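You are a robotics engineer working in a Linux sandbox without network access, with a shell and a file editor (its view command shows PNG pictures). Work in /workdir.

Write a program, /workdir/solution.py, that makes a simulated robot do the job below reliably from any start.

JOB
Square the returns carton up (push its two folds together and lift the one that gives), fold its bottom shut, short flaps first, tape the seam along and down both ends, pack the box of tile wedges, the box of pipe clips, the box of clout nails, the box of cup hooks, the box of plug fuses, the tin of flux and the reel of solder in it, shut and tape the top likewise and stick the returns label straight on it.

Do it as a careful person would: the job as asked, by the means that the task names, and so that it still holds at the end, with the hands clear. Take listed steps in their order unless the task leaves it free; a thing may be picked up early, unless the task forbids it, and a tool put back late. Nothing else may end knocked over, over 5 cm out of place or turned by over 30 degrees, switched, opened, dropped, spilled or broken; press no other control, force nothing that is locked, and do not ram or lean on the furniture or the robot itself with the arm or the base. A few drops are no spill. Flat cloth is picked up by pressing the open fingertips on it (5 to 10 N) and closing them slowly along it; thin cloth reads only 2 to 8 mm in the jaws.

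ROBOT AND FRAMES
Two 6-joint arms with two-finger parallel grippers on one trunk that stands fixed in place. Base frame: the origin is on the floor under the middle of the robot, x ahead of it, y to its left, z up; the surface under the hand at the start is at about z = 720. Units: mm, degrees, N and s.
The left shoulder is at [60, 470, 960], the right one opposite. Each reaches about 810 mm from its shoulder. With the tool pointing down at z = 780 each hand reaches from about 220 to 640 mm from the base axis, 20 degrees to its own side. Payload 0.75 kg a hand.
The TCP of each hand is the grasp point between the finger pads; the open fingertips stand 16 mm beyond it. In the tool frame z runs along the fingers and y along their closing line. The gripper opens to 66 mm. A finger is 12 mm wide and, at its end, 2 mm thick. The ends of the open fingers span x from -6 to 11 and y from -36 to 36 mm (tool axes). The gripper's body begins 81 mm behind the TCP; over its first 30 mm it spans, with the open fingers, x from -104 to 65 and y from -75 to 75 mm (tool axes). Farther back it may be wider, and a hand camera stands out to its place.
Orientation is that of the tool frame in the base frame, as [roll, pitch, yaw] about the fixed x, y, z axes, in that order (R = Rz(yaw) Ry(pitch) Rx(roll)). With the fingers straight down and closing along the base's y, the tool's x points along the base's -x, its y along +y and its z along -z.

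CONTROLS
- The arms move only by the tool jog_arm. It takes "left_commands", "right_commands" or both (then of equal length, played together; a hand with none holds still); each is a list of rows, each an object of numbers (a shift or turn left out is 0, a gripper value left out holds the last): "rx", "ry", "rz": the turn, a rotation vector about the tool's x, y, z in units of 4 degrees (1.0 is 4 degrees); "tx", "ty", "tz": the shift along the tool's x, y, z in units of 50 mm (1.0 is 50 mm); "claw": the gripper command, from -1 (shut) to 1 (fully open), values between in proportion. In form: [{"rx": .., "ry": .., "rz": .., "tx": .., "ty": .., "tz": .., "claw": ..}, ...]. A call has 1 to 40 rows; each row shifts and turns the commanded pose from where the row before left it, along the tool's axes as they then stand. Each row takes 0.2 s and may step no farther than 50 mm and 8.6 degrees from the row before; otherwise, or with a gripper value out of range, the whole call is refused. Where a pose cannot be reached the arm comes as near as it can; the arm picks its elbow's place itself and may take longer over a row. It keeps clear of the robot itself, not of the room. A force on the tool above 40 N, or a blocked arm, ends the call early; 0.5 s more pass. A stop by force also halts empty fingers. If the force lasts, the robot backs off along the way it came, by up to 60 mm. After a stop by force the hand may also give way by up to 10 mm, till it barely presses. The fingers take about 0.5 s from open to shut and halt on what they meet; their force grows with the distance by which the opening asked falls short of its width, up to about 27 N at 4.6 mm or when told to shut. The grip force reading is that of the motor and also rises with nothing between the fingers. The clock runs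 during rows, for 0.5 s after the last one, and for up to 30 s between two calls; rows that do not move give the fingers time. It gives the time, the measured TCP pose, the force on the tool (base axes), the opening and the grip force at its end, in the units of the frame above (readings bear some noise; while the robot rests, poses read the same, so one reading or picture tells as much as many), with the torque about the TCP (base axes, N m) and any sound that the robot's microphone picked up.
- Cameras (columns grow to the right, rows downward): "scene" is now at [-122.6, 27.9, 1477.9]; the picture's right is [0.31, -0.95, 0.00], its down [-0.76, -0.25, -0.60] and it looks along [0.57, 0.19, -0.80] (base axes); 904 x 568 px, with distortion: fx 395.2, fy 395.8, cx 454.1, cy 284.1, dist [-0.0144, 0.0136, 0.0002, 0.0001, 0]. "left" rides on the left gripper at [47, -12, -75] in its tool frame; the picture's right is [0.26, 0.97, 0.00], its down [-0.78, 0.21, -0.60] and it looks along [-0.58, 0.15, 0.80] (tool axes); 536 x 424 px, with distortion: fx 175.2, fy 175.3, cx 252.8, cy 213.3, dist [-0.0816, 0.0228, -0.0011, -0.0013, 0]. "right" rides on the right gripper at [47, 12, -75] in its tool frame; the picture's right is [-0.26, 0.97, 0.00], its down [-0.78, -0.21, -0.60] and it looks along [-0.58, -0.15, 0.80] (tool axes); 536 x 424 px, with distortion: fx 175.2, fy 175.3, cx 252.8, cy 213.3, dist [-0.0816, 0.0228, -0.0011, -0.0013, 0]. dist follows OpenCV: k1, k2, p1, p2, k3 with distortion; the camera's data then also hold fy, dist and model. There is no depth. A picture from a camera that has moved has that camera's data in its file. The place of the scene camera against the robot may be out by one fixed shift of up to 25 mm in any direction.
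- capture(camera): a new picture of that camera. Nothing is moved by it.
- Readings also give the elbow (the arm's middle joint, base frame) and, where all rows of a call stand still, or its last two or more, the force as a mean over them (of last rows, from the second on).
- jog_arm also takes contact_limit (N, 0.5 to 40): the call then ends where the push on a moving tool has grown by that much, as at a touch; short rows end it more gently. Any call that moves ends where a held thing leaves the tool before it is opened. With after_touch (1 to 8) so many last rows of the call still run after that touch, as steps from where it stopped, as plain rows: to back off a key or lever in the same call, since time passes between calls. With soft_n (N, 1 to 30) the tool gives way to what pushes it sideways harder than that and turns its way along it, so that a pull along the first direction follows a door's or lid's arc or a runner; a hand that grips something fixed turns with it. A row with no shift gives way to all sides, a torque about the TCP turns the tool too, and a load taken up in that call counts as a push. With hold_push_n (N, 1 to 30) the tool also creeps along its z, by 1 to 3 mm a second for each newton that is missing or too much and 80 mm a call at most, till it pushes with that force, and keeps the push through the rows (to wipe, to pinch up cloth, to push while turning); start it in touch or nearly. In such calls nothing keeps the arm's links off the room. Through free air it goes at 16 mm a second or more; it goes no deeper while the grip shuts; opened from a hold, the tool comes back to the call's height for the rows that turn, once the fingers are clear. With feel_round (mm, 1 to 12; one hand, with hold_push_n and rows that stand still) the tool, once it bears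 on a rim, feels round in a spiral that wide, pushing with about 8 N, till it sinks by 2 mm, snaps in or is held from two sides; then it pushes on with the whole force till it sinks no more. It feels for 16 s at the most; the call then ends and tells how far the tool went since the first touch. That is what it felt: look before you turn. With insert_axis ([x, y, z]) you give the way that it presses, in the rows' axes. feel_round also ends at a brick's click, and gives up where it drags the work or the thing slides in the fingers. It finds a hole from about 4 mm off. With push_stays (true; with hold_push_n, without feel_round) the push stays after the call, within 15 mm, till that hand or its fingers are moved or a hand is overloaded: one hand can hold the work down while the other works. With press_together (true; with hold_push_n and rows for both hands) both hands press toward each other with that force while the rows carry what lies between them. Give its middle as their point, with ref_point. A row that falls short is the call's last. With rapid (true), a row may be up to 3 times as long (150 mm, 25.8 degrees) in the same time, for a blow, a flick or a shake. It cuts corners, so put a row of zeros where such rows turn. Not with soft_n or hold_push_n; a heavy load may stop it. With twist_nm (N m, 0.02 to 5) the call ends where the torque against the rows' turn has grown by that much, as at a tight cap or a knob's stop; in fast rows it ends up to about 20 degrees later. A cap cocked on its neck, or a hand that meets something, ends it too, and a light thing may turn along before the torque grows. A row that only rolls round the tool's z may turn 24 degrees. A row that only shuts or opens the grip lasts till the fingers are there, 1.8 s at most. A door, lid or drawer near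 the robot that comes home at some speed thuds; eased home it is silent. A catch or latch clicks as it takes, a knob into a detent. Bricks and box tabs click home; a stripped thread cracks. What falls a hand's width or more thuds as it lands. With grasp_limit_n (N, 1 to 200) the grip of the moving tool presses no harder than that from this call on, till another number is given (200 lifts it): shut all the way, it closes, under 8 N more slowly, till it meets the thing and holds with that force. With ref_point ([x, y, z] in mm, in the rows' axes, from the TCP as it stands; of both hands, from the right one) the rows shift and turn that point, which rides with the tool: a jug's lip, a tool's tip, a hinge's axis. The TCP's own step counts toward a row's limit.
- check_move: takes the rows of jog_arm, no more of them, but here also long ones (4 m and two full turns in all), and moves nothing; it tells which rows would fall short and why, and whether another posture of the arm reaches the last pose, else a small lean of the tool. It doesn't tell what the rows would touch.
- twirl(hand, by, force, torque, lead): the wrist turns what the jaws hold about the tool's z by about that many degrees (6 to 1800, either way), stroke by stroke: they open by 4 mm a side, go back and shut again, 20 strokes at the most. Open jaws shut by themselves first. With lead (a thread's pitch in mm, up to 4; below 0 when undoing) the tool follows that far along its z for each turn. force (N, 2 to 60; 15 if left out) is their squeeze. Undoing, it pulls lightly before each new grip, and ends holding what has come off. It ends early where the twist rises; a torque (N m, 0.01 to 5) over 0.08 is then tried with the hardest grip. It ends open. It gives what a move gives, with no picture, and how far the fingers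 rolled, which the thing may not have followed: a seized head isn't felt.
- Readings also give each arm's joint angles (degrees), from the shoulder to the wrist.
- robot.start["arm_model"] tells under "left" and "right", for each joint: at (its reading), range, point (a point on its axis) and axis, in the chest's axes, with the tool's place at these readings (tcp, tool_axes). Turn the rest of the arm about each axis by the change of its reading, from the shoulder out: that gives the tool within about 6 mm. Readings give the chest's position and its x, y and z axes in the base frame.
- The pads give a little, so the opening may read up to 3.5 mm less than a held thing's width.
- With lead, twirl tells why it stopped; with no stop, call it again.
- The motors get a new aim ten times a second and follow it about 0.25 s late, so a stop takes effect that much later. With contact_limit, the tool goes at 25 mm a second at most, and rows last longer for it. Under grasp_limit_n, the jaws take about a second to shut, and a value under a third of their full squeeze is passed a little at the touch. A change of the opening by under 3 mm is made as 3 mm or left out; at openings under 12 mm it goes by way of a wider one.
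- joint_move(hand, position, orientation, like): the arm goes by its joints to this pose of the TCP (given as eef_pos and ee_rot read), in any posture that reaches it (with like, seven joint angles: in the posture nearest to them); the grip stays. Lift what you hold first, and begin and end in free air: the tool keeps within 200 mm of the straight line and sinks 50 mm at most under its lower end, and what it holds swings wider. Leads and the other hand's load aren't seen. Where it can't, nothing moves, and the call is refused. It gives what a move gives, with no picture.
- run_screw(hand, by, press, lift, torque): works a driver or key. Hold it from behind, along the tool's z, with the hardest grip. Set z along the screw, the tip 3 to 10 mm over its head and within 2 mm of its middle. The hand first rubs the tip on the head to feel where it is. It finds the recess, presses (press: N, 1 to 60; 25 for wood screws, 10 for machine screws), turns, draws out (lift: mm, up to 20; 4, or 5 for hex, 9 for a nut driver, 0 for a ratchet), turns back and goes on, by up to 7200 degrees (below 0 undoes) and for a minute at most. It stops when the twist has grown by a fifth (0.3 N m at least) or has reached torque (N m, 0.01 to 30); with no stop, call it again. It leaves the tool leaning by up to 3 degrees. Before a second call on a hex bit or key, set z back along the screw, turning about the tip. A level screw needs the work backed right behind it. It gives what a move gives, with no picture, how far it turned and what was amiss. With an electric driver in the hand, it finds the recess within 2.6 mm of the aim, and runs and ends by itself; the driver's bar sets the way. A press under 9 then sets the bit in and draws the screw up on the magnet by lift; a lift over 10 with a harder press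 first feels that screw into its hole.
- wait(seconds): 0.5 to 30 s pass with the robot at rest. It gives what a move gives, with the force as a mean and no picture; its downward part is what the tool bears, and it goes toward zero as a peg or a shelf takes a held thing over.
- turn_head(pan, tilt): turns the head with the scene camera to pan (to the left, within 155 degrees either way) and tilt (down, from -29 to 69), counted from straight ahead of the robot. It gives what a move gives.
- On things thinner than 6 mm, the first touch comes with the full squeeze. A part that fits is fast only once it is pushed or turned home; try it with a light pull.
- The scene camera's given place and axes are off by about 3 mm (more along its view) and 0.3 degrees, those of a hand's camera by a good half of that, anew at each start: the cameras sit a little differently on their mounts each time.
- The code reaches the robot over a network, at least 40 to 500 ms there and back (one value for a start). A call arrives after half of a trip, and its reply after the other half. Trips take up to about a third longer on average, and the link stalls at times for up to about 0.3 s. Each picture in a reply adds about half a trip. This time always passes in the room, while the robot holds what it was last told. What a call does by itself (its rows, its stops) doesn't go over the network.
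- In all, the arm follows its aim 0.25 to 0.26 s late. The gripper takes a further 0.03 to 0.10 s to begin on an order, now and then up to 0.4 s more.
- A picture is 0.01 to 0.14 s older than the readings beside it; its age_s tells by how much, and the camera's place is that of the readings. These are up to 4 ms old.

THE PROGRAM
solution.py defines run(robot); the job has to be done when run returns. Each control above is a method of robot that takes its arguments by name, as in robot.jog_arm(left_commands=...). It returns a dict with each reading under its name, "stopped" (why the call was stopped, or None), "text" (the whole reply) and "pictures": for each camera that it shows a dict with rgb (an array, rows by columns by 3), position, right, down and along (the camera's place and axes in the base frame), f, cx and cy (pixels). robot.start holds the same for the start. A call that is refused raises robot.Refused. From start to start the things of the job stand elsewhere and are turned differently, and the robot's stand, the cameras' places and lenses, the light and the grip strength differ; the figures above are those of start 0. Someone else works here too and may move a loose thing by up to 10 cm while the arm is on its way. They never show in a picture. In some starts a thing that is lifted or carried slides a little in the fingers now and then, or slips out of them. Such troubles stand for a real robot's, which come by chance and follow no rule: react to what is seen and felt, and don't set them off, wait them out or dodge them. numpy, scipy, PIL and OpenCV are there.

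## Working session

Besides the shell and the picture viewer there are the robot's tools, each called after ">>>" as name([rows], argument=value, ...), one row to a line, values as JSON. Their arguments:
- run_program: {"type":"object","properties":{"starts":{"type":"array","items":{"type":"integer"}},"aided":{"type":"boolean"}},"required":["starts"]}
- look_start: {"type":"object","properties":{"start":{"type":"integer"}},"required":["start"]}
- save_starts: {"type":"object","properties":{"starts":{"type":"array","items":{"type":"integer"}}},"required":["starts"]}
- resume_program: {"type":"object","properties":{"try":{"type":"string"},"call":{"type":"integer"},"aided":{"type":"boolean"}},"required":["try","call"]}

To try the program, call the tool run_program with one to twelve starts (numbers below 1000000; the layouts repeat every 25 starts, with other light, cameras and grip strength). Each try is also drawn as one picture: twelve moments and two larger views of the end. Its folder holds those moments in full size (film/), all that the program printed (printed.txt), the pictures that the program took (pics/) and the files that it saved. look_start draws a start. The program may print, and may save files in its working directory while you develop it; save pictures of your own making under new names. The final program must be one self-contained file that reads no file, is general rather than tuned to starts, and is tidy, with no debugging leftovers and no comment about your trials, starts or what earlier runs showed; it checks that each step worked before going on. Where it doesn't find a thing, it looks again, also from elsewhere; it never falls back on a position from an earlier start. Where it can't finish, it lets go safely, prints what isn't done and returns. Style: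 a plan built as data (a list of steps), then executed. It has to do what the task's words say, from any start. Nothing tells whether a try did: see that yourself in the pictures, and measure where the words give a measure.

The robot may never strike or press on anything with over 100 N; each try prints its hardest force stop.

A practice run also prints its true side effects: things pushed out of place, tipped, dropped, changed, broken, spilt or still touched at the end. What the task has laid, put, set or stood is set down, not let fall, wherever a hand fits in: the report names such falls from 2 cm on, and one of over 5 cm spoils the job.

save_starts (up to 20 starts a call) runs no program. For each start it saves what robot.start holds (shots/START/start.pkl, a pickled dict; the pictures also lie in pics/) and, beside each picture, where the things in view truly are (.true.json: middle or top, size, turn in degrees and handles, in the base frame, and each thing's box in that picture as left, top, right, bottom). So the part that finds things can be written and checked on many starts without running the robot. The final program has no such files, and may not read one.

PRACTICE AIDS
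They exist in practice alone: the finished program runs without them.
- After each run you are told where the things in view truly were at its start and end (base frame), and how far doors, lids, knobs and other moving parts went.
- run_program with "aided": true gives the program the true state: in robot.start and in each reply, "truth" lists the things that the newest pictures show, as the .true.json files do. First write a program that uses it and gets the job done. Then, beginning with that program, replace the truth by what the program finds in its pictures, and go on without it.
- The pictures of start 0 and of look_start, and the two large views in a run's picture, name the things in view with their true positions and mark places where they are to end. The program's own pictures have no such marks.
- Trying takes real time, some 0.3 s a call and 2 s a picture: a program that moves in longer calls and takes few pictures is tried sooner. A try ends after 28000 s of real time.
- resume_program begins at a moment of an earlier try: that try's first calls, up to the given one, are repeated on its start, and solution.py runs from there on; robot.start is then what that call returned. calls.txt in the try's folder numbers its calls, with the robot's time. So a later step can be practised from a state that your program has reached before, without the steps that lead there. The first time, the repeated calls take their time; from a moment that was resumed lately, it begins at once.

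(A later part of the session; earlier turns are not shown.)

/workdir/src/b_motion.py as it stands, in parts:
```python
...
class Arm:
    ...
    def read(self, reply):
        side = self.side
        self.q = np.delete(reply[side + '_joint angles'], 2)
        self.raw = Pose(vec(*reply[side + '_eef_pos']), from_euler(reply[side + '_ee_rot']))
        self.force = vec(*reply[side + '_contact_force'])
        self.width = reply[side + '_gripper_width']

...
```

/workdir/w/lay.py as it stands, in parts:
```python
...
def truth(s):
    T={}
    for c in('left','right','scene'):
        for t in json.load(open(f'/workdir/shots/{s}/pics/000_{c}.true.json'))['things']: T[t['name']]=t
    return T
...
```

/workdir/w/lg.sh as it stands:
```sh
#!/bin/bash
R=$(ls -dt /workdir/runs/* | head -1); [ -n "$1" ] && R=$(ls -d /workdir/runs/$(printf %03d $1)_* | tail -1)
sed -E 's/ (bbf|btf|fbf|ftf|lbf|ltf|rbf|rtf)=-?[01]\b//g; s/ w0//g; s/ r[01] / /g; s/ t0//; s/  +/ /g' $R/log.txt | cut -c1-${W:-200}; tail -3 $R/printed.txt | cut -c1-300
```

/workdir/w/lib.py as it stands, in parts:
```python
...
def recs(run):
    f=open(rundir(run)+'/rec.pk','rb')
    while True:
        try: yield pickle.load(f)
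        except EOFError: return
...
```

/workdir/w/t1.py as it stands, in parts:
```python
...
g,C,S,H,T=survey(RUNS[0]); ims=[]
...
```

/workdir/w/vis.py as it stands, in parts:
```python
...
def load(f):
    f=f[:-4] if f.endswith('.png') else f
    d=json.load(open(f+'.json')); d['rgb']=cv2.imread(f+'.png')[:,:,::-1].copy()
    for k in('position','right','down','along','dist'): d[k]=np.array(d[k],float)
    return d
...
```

```bash
cd /workdir; python3 - <<'P'
import json,glob
for s in (0,):
    for f in sorted(glob.glob(f'shots/{s}/pics/*scene*.true.json')):
        for t in json.load(open(f)): 
            print({k:v for k,v in t.items() if k not in ('box',)} if isinstance(t,dict) else t)
P
```

```text
time_s
things
```

```bash
cd /workdir; python3 - <<'P'
import json,glob
for s in (0,):
    for f in sorted(glob.glob(f'shots/{s}/pics/*scene*.true.json')):
        for t in json.load(open(f))['things']: 
            print({k:v for k,v in t.items() if k not in ('box',)})
P
python3 w/lay.py
```

```text
{'name': 'returns carton', 'centre': [318.0, -11.0, 722.0], 'size': [240.0, 101.0, 4.0], 'yaw': -79.0, 'tilt': 0, 'foot_top_z': [720.0, 723.0]}
{'name': 'box of tile wedges', 'centre': [567.0, 162.0, 738.0], 'size': [75.0, 50.0, 36.0], 'yaw': 11.0, 'tilt': 0, 'foot_top_z': [720.0, 756.0]}
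{'name': 'returns carton inside', 'top': [274.0, -20.0, 808.0], 'size': [228.0, 158.0], 'yaw': -79.0}
{'name': 'box of pipe clips', 'centre': [280.0, 210.0, 737.0], 'size': [75.0, 48.0, 34.0], 'yaw': 10.0, 'tilt': 0, 'foot_top_z': [720.0, 754.0]}
{'name': 'box of clout nails', 'centre': [457.0, 198.0, 736.0], 'size': [70.0, 45.0, 32.0], 'yaw': 13.0, 'tilt': 0, 'foot_top_z': [720.0, 752.0]}
{'name': 'box of cup hooks', 'centre': [284.0, 342.0, 734.0], 'size': [70.0, 45.0, 28.0], 'yaw': -62.0, 'tilt': 0, 'foot_top_z': [720.0, 748.0]}
{'name': 'box of plug fuses', 'centre': [534.0, -17.0, 731.0], 'size': [60.0, 40.0, 22.0], 'yaw': -28.0, 'tilt': 0, 'foot_top_z': [720.0, 742.0]}
{'name': 'tin of flux', 'centre': [488.0, 361.0, 737.0], 'size': [52.0, 52.0, 34.0], 'yaw': 29.0, 'tilt': 0, 'foot_top_z': [720.0, 754.0]}
{'name': 'reel of solder', 'centre': [594.0, 268.0, 734.0], 'size': [52.0, 52.0, 28.0], 'yaw': -48.0, 'tilt': 0, 'foot_top_z': [720.0, 748.0]}
{'name': 'returns label', 'centre': [708.0, -230.0, 795.0], 'size': [76.0, 114.0, 0.0], 'yaw': -99.0, 'tilt': 0, 'foot_top_z': [794.0, 796.0]}
{'name': 'returns carton left wall', 'centre': [311.0, 23.0, 729.0], 'moves': 'turns', 'axis': [-0.98, -0.2, 0.0], 'pivot': [328.0, -60.0, 730.0], 'now': 2.0, 'shut_open': [90.0, 0.0]}
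{'name': 'returns carton front bottom flap', 'centre': [226.0, -29.0, 722.0], 'handles': [[184.0, 2.0, 722.0]], 'moves': 'turns', 'axis': [-0.2, 0.98, 0.0], 'pivot': [268.0, -21.0, 722.0], 'now': 0.0, 'shut_open': [90.0, 0.0]}
{'name': 'returns carton left bottom flap', 'centre': [223.0, 6.0, 729.0], 'handles': [[194.0, -28.0, 730.0]], 'moves': 'turns', 'axis': [0.2, -0.98, 0.03], 'pivot': [265.0, 14.0, 729.0], 'now': 0.0, 'shut_open': [90.0, 0.0]}
{'name': 'returns carton back wall', 'centre': [351.0, -178.0, 732.0], 'moves': 'turns', 'axis': [-0.98, -0.2, 0.0], 'pivot': [375.0, -295.0, 730.0], 'now': 178.0, 'shut_open': [90.0, 0.0]}
{'name': 'returns carton back bottom flap', 'centre': [259.0, -196.0, 732.0], 'handles': [[233.0, -241.0, 732.0]], 'moves': 'turns', 'axis': [0.2, -0.98, 0.0], 'pivot': [301.0, -188.0, 732.0], 'now': 0.0, 'shut_open': [90.0, 0.0]}
{'name': 'returns carton left top flap', 'centre': [399.0, 41.0, 729.0], 'handles': [[433.0, 48.0, 729.0]], 'moves': 'turns', 'axis': [-0.2, 0.98, -0.03], 'pivot': [357.0, 33.0, 729.0], 'now': 0.0, 'shut_open': [90.0, 0.0]}
```

View /workdir/w/m.png

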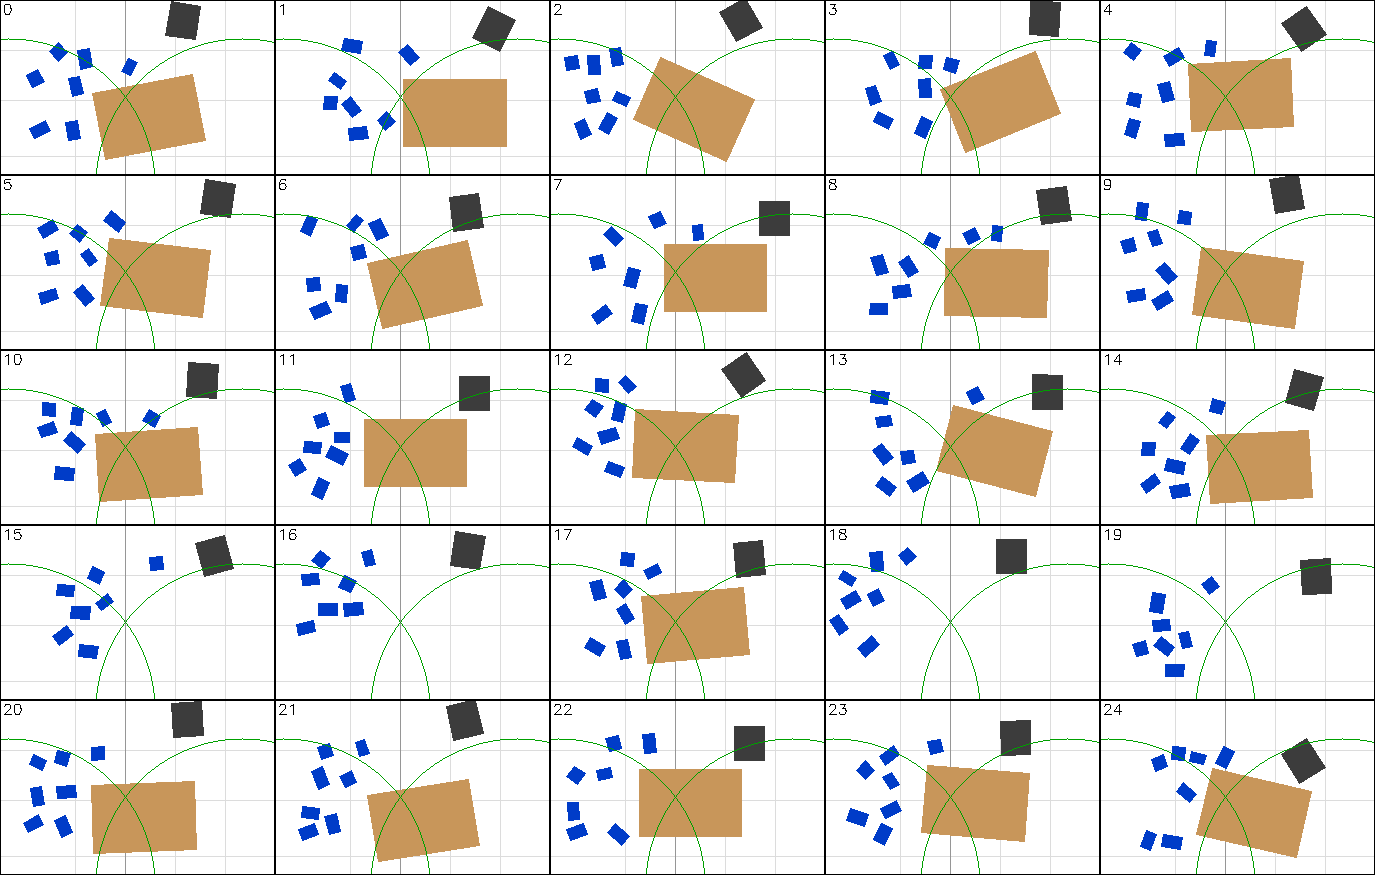

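```bash
cd /workdir; for f in t2 t3 t5; do echo "## $f"; cat w/$f.py; done; echo; w/lg.sh 45 | head -30; echo; diff src/e28.py src/e32.py | head -40; cat w/z.py
```

```text
## t2
exec(open('/workdir/w/surv.py').read())
for d in RUNS:
    g,C,S,H,T=survey(d); t0=time.process_time(); out=[]; V=[S]+C[1:]
    for n,parts in GOODS.items():
        cand=search(parts,[v for v in V if v.camera!='right'],(190,-150),(760,500),range(0,180,15),10)
        F=sorted([fit(lambda:parts,best_views(V,P.p+20*Z,4),P,slack=6,size=60) for P in cand],key=lambda f:-f.quality); P=tp(T,n)
        nxt=next((f for f in F if norm(f.pose.p-F[0].pose.p)>30))
        out.append(f"{err(F[0],P,180 if 'box' in n else 1)} {'' if norm(F[0].pose.p-P.p)<20 else 'BAD'}#{np.argmin([norm(c.p-P.p) for c in cand])} q{F[0].quality:.2f}/{nxt.quality:.2f}")
    print(d[-7:],' | '.join(out),round(time.process_time()-t0))
## t3
exec(open('/workdir/w/surv.py').read())
def lift(parts): return lambda dz:[p._replace(points=p.points+dz*Z) for p in parts]
for d in RUNS:
    g,C,S,H,T=survey(d); V=[S]+C[1:]; out=[]; dz=[]; hv=[]; sv=[]
    for n,parts in list(GOODS.items())+[('red tape gun',GUN_PARTS),('returns label',LABEL_PARTS)]:
        P=tp(T,n); c=P@(100*('gun' in n),0,20); side='left' if n in GOODS else 'right'
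        F=fit(lift(parts),best_views([v for v in C+H if v.camera==side],c,7),P,(0,),slack=6,size=110); dz.append(F.shape[0])
        F=fit(lambda:parts,best_views(V,c,4),P,slack=6,size=110)
        h=fit(lambda:parts,best_views([v for v in H if v.camera==side],c,1),F.pose,slack=6); s=fit(lambda:parts,[S],F.pose,slack=6)
        hv.append(err(h,F.pose,180 if 'flux' not in n and 'sold' not in n else 1)); sv.append(err(s,F.pose,180 if 'flux' not in n and 'sold' not in n else 1)); out.append(err(F,P))
    P=tp(T,'returns carton'); k=[err(fit(lambda:tube_parts(2),vs,P,slack=8,size=260),P) for vs in([S],best_views([v for v in C if v.camera=='left'],P@(0,-80,0),4),best_views([v for v in C if v.camera=='right'],P@(0,-80,0),4))]
    print(d[-7:],'dz',np.round(dz).astype(int),'gun,label',out[-2:],'carton S,L,R',k); print('    hover',*hv); print('    scene',*sv)
## t5
exec(open('/workdir/w/t4.py').read().split('ims=[]')[0])
def boxp(L,W,h,dx=0,dy=0): return [Part('card',cuboid((dx-L,dx+L),(dy-W,dy+W),(0,h)))]
for run,ns,which,h in((36,(44,),'bottom',273),(39,(152,),'top',189),(42,(169,267),'top',189),(44,(273,),'top',189),(44,(293,346,348),'top',105),(49,range(380,420),'top',105),(39,range(112,145),'bottom',189)):
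    g=fakerig(); V=getviews(g,run,'*scene'); g.whites['scene']=table_colour(V)
    for v in [v for v in V if v.n in ns][:3]:
        P,f=standing(v.truth,which)
        if P is None: continue
        p=Patch(v,P.p+h/2*Z,260,400); x=vec(124,89,h)
        o=lambda fn,x:optimize.minimize(lambda s:-p.judge(fn(s),P)[0].sum(),x,method='Nelder-Mead',options={'initial_simplex':x+4*np.vstack([0*x,np.eye(len(x))]),'xatol':.2,'fatol':1e9}).x
        print(run,v.n,h,'LWh',o(lambda s:boxp(*s),x),'h,dx,dy at 122x87',o(lambda s:boxp(122,87,*s),vec(h,0,0)),'at 120x85',o(lambda s:boxp(120,85,*s),vec(h,0,0)))
T=v.truth
for n,t in T.items():
    if 'carton' in n: print(n,{k:t[k] for k in('centre','size','pivot') if k in t})

349 R 598,-164,807 e 3,-2,0 F -5,-4,0 w66
 [350r]
351 L 273,42,839 e 1,0,1 F -1,3,1
352 grip L 275,40,839 e 3,-2,2 F -1,2,0 w66
 [353l]
354 R 303,-405,997 e 0,0,-2 F 2,2,0 w66
355 L 516,-146,921 e 1,1,3 F -4,3,2 w66
 [356l]
12,34,125,20,-42,81 [np.int64(0), np.int64(0), np.int64(0)]
357 R 506,-398,804 e 2,-3,1 F 1,1,2 w66
358 grip R 506,-399,803 e 2,-4,1 F 1,0,2 w24
 [359r] C 444,22,772 y-27 t90 btf=90 ftf=90 rtf=90 rw=88
360 R 558,-399,802 e 0,-4,-1 F -2,0,2 w24
 [361r] C 444,22,772 y-27 t90 btf=90 ftf=90 rtf=90 rw=88
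 [362l] C 444,22,772 y-27 t90 btf=90 ftf=90 rtf=90 rw=88
363 grip R 561,-399,810 e 4,-4,7 F -15,-2,16
 [364l] C 444,22,772 y-27 t90 btf=90 ftf=90 rtf=90 rw=88
 [365r] C 444,22,772 y-27 t90 btf=90 ftf=90 rtf=90 rw=88
366 R 562,-399,817 e 4,-4,5 F 4,1,-5
 [367l] C 444,22,772 y-27 t90 btf=90 ftf=90 rtf=90 rw=88
{'name': 'returns label', 'centre': [616.0, -395.0, 806.0], 'size': [76.0, 114.0, 0.0], 'yaw': -90.0, 'tilt': 7, 'foot_top_z': [795.0, 818.0], 'seen': 367}
368 R 559,-399,828 e 1,-4,0 F 3,0,-4
 [369l] C 444,22,772 y-27 t90 btf=90 ftf=90 rtf=90 rw=88
{'name': 'returns label', 'centre': [614.0, -396.0, 813.0], 'size': [76.0, 114.0, 0.0], 'yaw': -90.0, 'tilt': 18, 'foot_top_z': [795.0, 830.0], 'seen': 369}
370 R 549,-398,852 e 1,-3,0 F 4,0,-3
 [371l] C 444,22,772 y-27 t90 btf=90 ftf=90 rtf=90 rw=88
{'name': 'returns label', 'centre': [598.0, -395.0, 825.0], 'size': [76.0, 114.0, 0.0], 'yaw': -90.0, 'tilt': 33, 'foot_top_z': [795.0, 854.0], 'seen': 371}
372 R 539,-398,892 e 1,-3,-1 F 4,1,-4
 [373l] C 444,22,772 y-27 t90 btf=90 ftf=90 rbf=90 rtf=90 rw=88
{'name': 'returns label', 'centre': [584.0, -394.0, 859.0], 'size': [76.0, 114.0, 0.0], 'yaw': -90.0, 'tilt': 41, 'foot_top_z': [824.0, 894.0], 'seen': 373}

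42c42
<     T=C.top; D=(-8,-4,0,4,8); up=range(80,96,5); dn=range(20,36,5); st=[]
---
>     T=C.top; D=(-8,-4,0,4,8); up=range(80,96,5); dn=(22,26,30,34,38); st=[]
46,48c46,48
<     st+=[roller_at(C,x,T+12,range(20,86,4),(0,-7),D) for x in range(-114,115,12)]
<     st+=[roller_at(C,124+12*cos_sin(a)[1],T+12*cos_sin(a)[0],dn,(-3*cos_sin(a)[1],-3*cos_sin(a)[0]),like=25) for a in(0,30,60,90)]
<     st+=[roller_at(C,136,T-h,dn,(-5,0),like=25) for h in(10,25,40,55,70)]
---
>     st+=[roller_at(C,x,T+12,range(22,86,4),(0,-7),D) for x in range(-114,115,12)]
>     st+=[roller_at(C,x,T+z,dn,F,like=28) for x,z,F in((130,12,(2,-5)),(148,10,(3,-1)),(150,-5,(2,-2)),(140,-15,(0,-2)),(138,-20,(-5,-2)),(138,-45,(-5,-2)),(138,-65,(-5,-2)))]
>     st+=[roller_at(C,126+max(12,24.5*cos_sin(e)[1]-11*cos_sin(e)[0])+g,T-65,(e,),(-5*(g==0),0)) for e,g in((42,0),(50,0),(58,0),(58,30))]
123,131c123,128
< def tape_path(C):
<     T=C.top; D=(-8,-4,0,4,8); up=range(80,96,5); dn=(22,26,30,34,38); st=[]
<     st+=[roller_at(C,-136-g,T-62,up,(F,0),like=88) for g,F in((25,0),(8,0),(0,6))]
<     st+=[roller_at(C,-136,T-h,up,(6,0),like=85) for h in(45,30,15,5)]
<     st+=[roller_at(C,-124-12*cos_sin(a)[0],T+12*cos_sin(a)[1],range(70,91,5),(3*cos_sin(a)[0],-3*cos_sin(a)[1]),like=80) for a in(0,30,60,90)]
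<     st+=[roller_at(C,x,T+12,range(22,86,4),(0,-7),D) for x in range(-114,115,12)]
<     st+=[roller_at(C,x,T+z,dn,F,like=28) for x,z,F in((130,12,(2,-5)),(148,10,(3,-1)),(150,-5,(2,-2)),(140,-15,(0,-2)),(138,-20,(-5,-2)),(138,-45,(-5,-2)),(138,-65,(-5,-2)))]
<     st+=[roller_at(C,126+max(12,24.5*cos_sin(e)[1]-11*cos_sin(e)[0])+g,T-65,(e,),(-5*(g==0),0)) for e,g in((42,0),(50,0),(58,0),(58,30))]
<     return [s for s,t in st],[t for s,t in st]
---
> CAM={s:Pose(vec(47,-12*SIGN[s],-75),frame(vec(-.58,.15*SIGN[s],.8),x=vec(.26*SIGN[s],.97,0))) for s in SIDES}
> def peek(b,side,at,fr,blocks,tol=25):
>     d=unit(vec(*at)-vec(*fr)); Rs=[frame(d,x=X+.01)@rot_z(r)@rot_y(a) for r in range(0,360,15) for a in(-5,15,35,55,65,75)]
>     P=[Pose(vec(*fr)-R@CAM[side].p,R) for R in Rs]
>     p=b.plan(side,[Station(stack(P),OPEN,NO_PUSH,blocks+FURNITURE)]); b.approach(p,blocks); b.see(side,False)
> FEED=block(Pose(vec(641,-395,TABLE),np.eye(3)),(-59,-60,0),(59,60,75))
134,175c131,150
<     C=Carton(Pose(vec(344,-29,TABLE),rot_z(160.5)),105); Fs=lambda a:np.interp(a,(0,15,90,135),(1,8,6,5)); Fl=lambda r:(lambda a:np.interp(a,(0,15,90),(1,9,9))*55/r)
<     carry(b,C,Pose(vec(410,-55,TABLE),rot_z(152)),lift=0)
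<     for s in SIDES: b.move(**{s:b.arms[s].goal.ahead(-20).shifted(60*Z)})
<     A=(0,15,30,45,60,75,90)
<     l,lt=push2(C,0,A+(105,120,137),50,Fs,range(-20,61,10),range(-60,61,10))
<     r,rt=push2(C,180,A+(95,96,97),50,lambda a:np.interp(a,(0,15,80,97),(1,8,6,3)),range(10,61,10),range(-60,61,10),at=-35,later=[C.flap_block(-90,a) for a in range(15,91,15)])
<     P=b.plan_both(l,r,turn=15); b.say([(round(p.cost,1),round(p.room)) for p in P.values()],rt[P['right'].picks[-1]])
<     for s in SIDES: b.approach(P[s],[C.hull()])
<     b.follow(6,**{s:P[s].knots[1:] for s in SIDES}); b.call('wait',seconds=25); update(b,C)
<     b.follow(12,left=free(P['left'].knots[::-1])); update(b,C); C.folds.update({0:90,180:90})
# z.py RUN cols px width point|gun pats... : upright zoomed views -> w/m.jpg
exec(open('/workdir/w/lib.py').read())
def zoom(v,P,width,px,g=0.7):
    d=unit(P-v.pose.p); r=unit(np.cross(d,Z)); dn=np.cross(d,r); a=np.linspace(-width/2,width/2,px)[:,None]
    im=sample(v.rgb,v.project(grid(P,a*r,a*dn)),cv2.INTER_CUBIC)[:,:,::-1]; im=(255*(im/255.)**g).astype(np.uint8).copy()
    cv2.putText(im,f'{v.n}{v.camera[0]}',(3,14),0,0.5,(0,255,255),1); return im
if __name__=='__main__':
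    run,cols,px,width,pt=int(sys.argv[1]),int(sys.argv[2]),int(sys.argv[3]),float(sys.argv[4]),sys.argv[5]; rig=fakerig(); ims=[]
    for pat in sys.argv[6:]:
        for v in getviews(rig,run,'%03d_*'%int(pat) if pat.isdigit() else pat):
            if pt.startswith('gun'):
                P=rig.right.true_pose(v.joints['right'])@tips_at((60,0,-22),rot_y(-32)@DOWN).inverse()@(225,-24,0)
            elif pt in SIDES: P=rig.arms[pt].true_pose(v.joints[pt])@(0,0,16)
            else: P=vec(*map(float,pt.split(',')))
            ims.append(zoom(v,P,width,px))
    tile(ims,cols)
```

```bash
cd /workdir; ls runs | tail -40 | tr '\n' ' '; ls runs/053_start19 | head -20 | tr '\n' ' '; cat runs/053_start19/printed.txt | tail -5 | cut -c1-400; python3 - <<'P'
import pickle
S=pickle.load(open('/workdir/shots/7/start.pkl','rb')); print([k for k in S])
exec(open('/workdir/w/lib.py').read())
for r in recs(44):
    l=r['last']
    if 'heard' in l: print(r['n'],l['heard'],[k for k in l if 'left' not in k and 'right' not in k]); break
P
```

```text
023_start7 024_start7 025_start7 026_start7 027_start7 028_start7 029_start7 030_start7 031_start7 032_start7 033_start7 034_start7 035_start7 036_start7 037_start7 038_start7 039_start7 040_start7 041_start7 042_start7 043_start7 044_start7 045_start7 046_start7 047_start7 048_start7 049_start7 050_start0 050_start19 051_start19 052_start19 053_start12 053_start16 053_start18 053_start19 053_start21 053_start23 053_start3 053_start30 054_start18 c004_scene.pkl c006_left.pkl c008_left.pkl c011_left.pkl c014_left.pkl c017_left.pkl c020_left.pkl c022_left.pkl c024_left.pkl c026_left.pkl c028_left.pkl c030_left.pkl c032_left.pkl c035_right.pkl c037_right.pkl c040_right.pkl c043_right.pkl c046_right.pkl c049_right.pkl c051_right.pkl ['stopped',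 'text', 't', 'left_eef_pos', 'left_ee_rot', 'left_contact_force', 'left_torque', 'left_gripper_width', 'left_grasp_force', 'left_joint angles', 'left_elbow', 'right_eef_pos', 'right_ee_rot', 'right_contact_force', 'right_torque', 'right_gripper_width', 'right_grasp_force', 'right_joint angles', 'right_elbow', 'chest position', 'chest axes', 'head pan, tilt', 'pictures', 'arm_model']
310 rip ['stopped', 'text', 't', 'chest position', 'chest axes', 'head pan, tilt', 'heard']
```

```bash
cd /workdir; cat w/t4.py; cat w/t1.py | head -20; python3 - <<'P'
exec(open('/workdir/w/lay.py').read().split("if __name__")[0])
for s in range(25):
    T=truth(s); g=[t['centre'] for n,t in T.items() if n.split()[0] in('box','tin','reel')]; g=np.array(g)
    c=T.get('returns carton'); gun=T.get('red tape gun')
    print(s,len(g),g.min(0)[:2],g.max(0)[:2],c and (c['centre'][:2],c['yaw']), gun and gun['handles'], [n[15:] for n in T if 'carton ' in n] if not c else '')
P
```

```text
exec(open('/workdir/w/surv.py').read())
def standing(T,which):
    cs=[];ys=[];f={}
    for n,d in(('front',87),('back',87),('left',122),('right',122)):
        t=T.get(f'returns carton {n} {which} flap')
        if t:
            a=vec(*t['axis']); inward=np.cross(a,Z); cs.append(vec(*t['pivot'])+inward*d); ys.append(heading(a)+(90 if d>100 else 0)); f[heading(-inward)]=t['now']
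    if not cs: return None,None
    c=np.mean(cs,0); y=ys[0]+np.mean(wrap(np.array(ys)-ys[0],180)); y=wrap(y-160,180)+160
    return on_table(c[0],c[1],y),{int(wrap(round((k-y)/90)*90-1)+1):v for k,v in f.items()}
def cparts(top,folds):
    C=Carton(WORLD,top); C.folds.update(folds); return [Part('card',corners(b)) for b in C.blocks()]
ims=[]; rng=np.random.default_rng(0)
for run,which in((28,0),(29,0),(36,'bottom'),(37,'bottom'),(39,'top'),(42,'top'),(44,'top')):
    g=fakerig(); V=getviews(g,run,'*scene'); g.whites['scene']=table_colour(V); out=[]
    for v in V[::max(1,len(V)//5)]:
        T=v.truth
        if not which:
            if 'returns carton' not in T or T['returns carton']['tilt']>3 or 'returns carton back wall' not in T: continue
            P=tp(T,'returns carton'); th=180-T['returns carton back wall']['now']; F=fit(tube_parts,[v],on_table(*(P.p[:2]+rng.normal(0,8,2)),yaw_of(P)+3),(th+6,),size=260); out.append(f'{v.n}:{err(F,P)} th {th:.0f}>{F.shape[0]:.0f} q{F.quality:.2f}'); parts=tube_parts(*F.shape)
        else:
            P,f=standing(T,which)
            if P is None or (run==39 and v.n<150): continue
            top=189 if which=='bottom' else 105; f={0:90,180:90,**f}; a=[f.get(k,f.get(-k,0)) for k in LONG]; po=lambda a,b:cparts(top,{**f,90:a,-90:b})
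            F=fit(po,[v],on_table(*(P.p[:2]+rng.normal(0,8,2)),yaw_of(P)+3),vec(*a)+5,size=260); out.append(f'{v.n}:{err(F,P)} {a[0]:.0f}>{F.shape[0]:.0f} {a[1]:.0f}>{F.shape[1]:.0f} q{F.quality:.2f}'); parts=po(*F.shape)
        if len(out) in(1,3,5): ims.append(show(v,parts,F.pose,260,210))
    print(run,' | '.join(out))
tile(ims[:18],6)
exec(open('/workdir/w/surv.py').read())
g,C,S,H,T=survey(RUNS[0]); ims=[]
for vs in([S],H):
  a=[];b=[]
  for n,parts in GOODS.items():
    P=tp(T,n); v=best_views(vs,P.p+20*Z,1)[0]; a.append(show(v,parts,P,60,160)); b.append(evid(v,parts,P,60,160))
  ims+=a+b
tile(ims,7)
0 7 [280. -17.] [594. 361.] ([318.0, -11.0], -79.0) None 
1 7 [267. -34.] [618. 280.] ([350.0, -133.0], -90.0) None 
2 7 [286. 217.] [574. 415.] ([398.0, 5.0], -114.0) None 
3 7 [293.  -3.] [561. 309.] ([363.0, -121.0], -68.0) None 
4 7 [242.  60.] [609. 372.] ([417.0, 23.0], -87.0) None 
5 7 [317.  43.] [615. 309.] ([400.0, -37.0], -97.0) None 
6 7 [259.  88.] [609. 366.] ([345.0, -14.0], -77.0) None 
7 7 [244. -89.] [621. 312.] ([390.0, -75.0], -90.0) None 
8 7 [ 266. -187.] [567. 287.] ([372.0, -98.0], -91.0) None 
9 7 [299. 163.] [656. 387.] ([361.0, -6.0], -98.0) None 
10 7 [ 307. -105.] [564. 312.] ([338.0, -8.0], -86.0) None 
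11 7 [248. 210.] [630. 413.] ([390.0, 25.0], -90.0) None 
12 7 [324. 193.] [665. 372.] ([422.0, 46.0], -93.0) None 
13 7 [255. -99.] [620. 283.] ([420.0, -94.0], -105.0) None 
14 7 [238.  33.] [575. 307.] ([331.0, -51.0], -87.0) None 
15 7 [ 295. -125.] [648. 250.] None None ['inside', 'back bottom flap', 'back wall', 'front bottom flap', 'left bottom flap', 'left wall', 'back top flap', 'front top flap']
16 7 [390. 128.] [669. 379.] None None ['inside', 'back bottom flap', 'front bottom flap', 'left bottom flap', 'back wall', 'left wall', 'back top flap', 'front top flap']
17 7 [304.  91.] [663. 322.] ([393.0, 6.0], -85.0) None 
18 7 [316. 173.] [677. 447.] None None ['inside', 'front bottom flap', 'left bottom flap', 'back bottom flap', 'left wall', 'back wall', 'left top flap', 'front top flap']
19 7 [220.  60.] [560. 339.] None None ['inside', 'front top flap', 'back top flap', 'back wall', 'left top flap', 'left wall', 'front bottom flap', 'back bottom flap']
20 7 [295. 110.] [589. 368.] ([329.0, 11.0], -88.0) None 
21 7 [274. 153.] [610. 368.] ([307.0, -8.0], -81.0) None 
22 7 [264. 104.] [628. 407.] ([390.0, 25.0], -90.0) None 
23 7 [265.  60.] [615. 373.] ([397.0, -17.0], -95.0) None 
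24 7 [235.   1.] [587. 308.] ([370.0, -33.0], -103.0) None 
```

```bash
cd /workdir; sed -n '/^def experiment/,$p' src/e32.py; W=110 w/lg.sh 48 | grep -v "^ \[" | head -50; W=110 w/lg.sh 44 | grep -E "heard" | head; python3 - <<'P'
exec(open('/workdir/w/lay.py').read().split("if __name__")[0])
print([(T.get('returns carton back wall',{}).get('now'),T.get('returns carton left wall',{}).get('now')) for T in map(truth,range(25))])
P
```

```text
def experiment(b):
    b.seam=152
    C=Carton(Pose(vec(406,-55,TABLE),rot_z(153.3)),105); C.folds=dict.fromkeys(C.folds,90); T=C.top; y0=0
    def go(x,z,e,F=(0,0),see=False):
        b.tag=f'{x:.0f},{z-T},e{e}'
        b.move(5,3,right=Way(C.pose@Pose(vec(x,y0,z)-gun_R(e)@ROLLER,gun_R(e))@HOLD,None,C.pose.R@vec(F[0],0,F[1])))
        G=b.right.pose@HOLD.inverse(); b.say('        roller',I_(C.pose.local(G@ROLLER)-T*Z),'e%.0f'%heading(-(C.pose.R.T@G.R[:,0])[[0,2]]))
    go(-161,T-40,90); go(-144,T-40,90); go(-136,T-40,90,(6,0))
    for h in(30,5): go(-136,T-h,87,(6,0))
    st,tags=tape_path(C); p=b.plan('right',st[7:],turn=11,beside=[None],stay=True); K=[None]*7+p.knots
    b.follow(5,3,right=K[7:16])
    b.move(left=b.left.goal); b.move(left=b.left.goal.shifted(40*Z)); b.move(left=Way(b.left.goal.shifted(10*Z+C.pose.R@vec(30,-70,0)),SHUT))
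    l=b.plan('left',aside(C,-20,-68),beside=[b.swept('right',K[15:])]); b.approach(l,[C.hull()]); b.follow(8,left=l.knots[1:])
    b.follow(6,3,right=K[16:35]); y0=0
    for h in(20,34,44): go(138,T-h,32,(-7,-2))
    for e in(38,42,46,50,54,58): go(126+max(12,24.5*cos_sin(e)[1]-11*cos_sin(e)[0]),T-44,e,(-5,0))
    go(175,T-44,58); go(175,T-15,30); go(138,T-15,30,(-7,0)); go(138,T-25,30,(-7,0)); go(160,T-25,30); go(160,T+60,30); b.see(); go(160,T+130,30); b.see()
    b.follow(12,left=free(l.knots[::-1])); b.travel('left',PARK['left'],[C.hull()])
    G0=Pose(vec(332,-548,749),rot_z(5)); P=G0@hold(36); p=b.plan('right',[Station(stack([P.shifted(h*Z)]),SHUT) for h in(70,30,10,0)])
    b.approach(p,[C.hull()]); b.follow(6,right=p.knots[1:]); b.right.load=NO_LOAD; b.move(right=P); b.grip(right=50); b.move(10,right=P.ahead(-60))
    B=[C.hull(),FEED,block(WORLD,(760,-300,700),(900,200,1000))]
    for side,at,fr in(('right',(-124,0,60),(-230,40,150)),('left',(124,0,60),(225,-30,170))): peek(b,side,C.pose@at,C.pose@fr,B)
310 -161,-40,e90 R 583,-135,970 e 0,-1,0 F 2,1,-7 w22
 roller -161,1,-40 e90
311 -144,-40,e90 R 570,-128,969 e 1,-2,-1 F 7,3,-6 w22
 roller -145,1,-41 e90
312 -136,-40,e90 R 558,-120,968 e -3,3,-1 F 10,0,-6 w22 heard: rip
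 roller -130,0,-41 e91
313 -136,-30,e87 R 548,-115,978 e -5,4,-3 F 10,1,-6 w22 heard: rip
 roller -128,1,-33 e88
314 -136,-5,e87 R 549,-114,1003 e -4,4,-3 F 5,0,-7 w22
 roller -128,-1,-7 e88
316 R 388,-36,999 e 2,-1,-1 F 1,2,1 w22 heard: rip, rip heard: rip
317 L 311,-7,842 e -1,1,2 F -3,8,8 w65
318 L 307,-9,877 e -4,0,-3 F 0,0,-2 w66
319 L 315,68,892 e -1,1,1 F 1,-4,-2
320 L 460,7,878 e 0,0,2 F -6,4,0
321 L 458,7,837 e -1,0,-2 F -3,2,18
323 R 155,81,929 e -2,1,-2 r2 F -2,0,-2 w22 heard: rip, rip, rip, rip, rip, rip
324 138,-20,e32 R 158,78,928 e -5,1,-3 F -8,8,-6 w22 heard: rip
 roller 143,0,-24 e32
325 138,-34,e32 R 157,79,918 e -6,2,1 F -8,2,1 w22
 roller 144,-1,-33 e32
326 138,-44,e32 R 157,80,910 e -6,2,3 F -6,3,0 w22 heard: rip
 roller 144,-2,-42 e32
327 138,-44,e38 R 169,73,922 e -6,2,1 F -6,6,-6 w22
 roller 144,-1,-43 e38
328 138,-44,e42 R 178,69,932 e -7,2,2 F -6,8,-6 w22
 roller 144,-1,-41 e42
329 138,-44,e46 R 188,64,940 e -6,2,3 F -4,8,-6 w22
 roller 143,-2,-41 e46
330 138,-44,e50 R 197,59,947 e -7,3,3 F -5,7,-5 w22
 roller 144,-2,-40 e50
331 139,-44,e54 R 206,55,954 e -7,3,4 r2 F -5,7,-5 w22 heard: snap
 roller 145,-2,-39 e53
332 141,-44,e58 R 219,49,957 e -3,1,2 F -5,7,-5 w22
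 roller 142,0,-41 e57
333 175,-44,e58 R 191,63,957 e -1,0,2 F 1,-5,-3 w22
 roller 175,0,-42 e58
334 175,-15,e30 R 126,97,933 e 1,1,2 F 1,-4,-2 w22
 roller 176,-1,-14 e30
335 138,-15,e30 R 158,79,934 e -1,-1,2 F -6,8,-7 w22 heard: rip
 roller 137,0,-11 e29
336 138,-25,e30 R 157,80,923 e -1,0,2 r2 F -6,2,-1 w22 heard: rip
 roller 136,0,-20 e29
337 160,-25,e30 R 139,89,923 e -1,0,2 F 0,-5,-2 w22
 roller 160,0,-23 e30
338 160,60,e30 R 140,90,1006 e 0,1,-1 F 1,2,-7 w22
 roller 160,-1,59 e30
340 160,130,e30 R 139,89,1076 e 0,0,0 F 0,1,-7 w22 heard: snap
 roller 160,0,129 e30
342 L 462,5,881 e 2,-1,5 F 4,-4,-2
310 R 558,-121,947 e -3,3,-1 F 8,-1,-5 w22 heard: rip
312 R 543,-111,1003 e -4,6,-3 F 5,-1,-8 w22 heard: rip, snap, rip, rip
316 R 388,-37,998 e 2,-3,-2 F 0,0,1 w22 heard: rip, rip
319 L 309,-12,879 e -2,-3,-1 F 1,-1,-2 w66 heard: rip
324 R 191,63,966 e 3,-2,-2 F 2,-3,1 w22 heard: rip, rip, rip, rip, rip
326 R 155,80,929 e -2,-1,-2 r2 F -1,1,-1 w22 heard: rip
328 R 163,75,886 e -5,-1,-5 F -6,7,-6 w22 heard: rip, snap, rip
[(178.0, 2.0), (178.0, 2.0), (178.0, 2.0), (178.0, 2.0), (178.0, 2.0), (178.0, 2.0), (178.0, 2.0), (178.0, 2.0), (178.0, 2.0), (178.0, 2.0), (178.0, 2.0), (178.0, 2.0), (178.0, 2.0), (178.0, 2.0), (178.0, 2.0), (178.0, 2.0), (178.0, 2.0), (178.0, 2.0), (178.0, 2.0), (178.0, 2.0), (178.0, 2.0), (178.0, 2.0), (178.0, 2.0), (178.0, 2.0), (178.0, 2.0)]
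```

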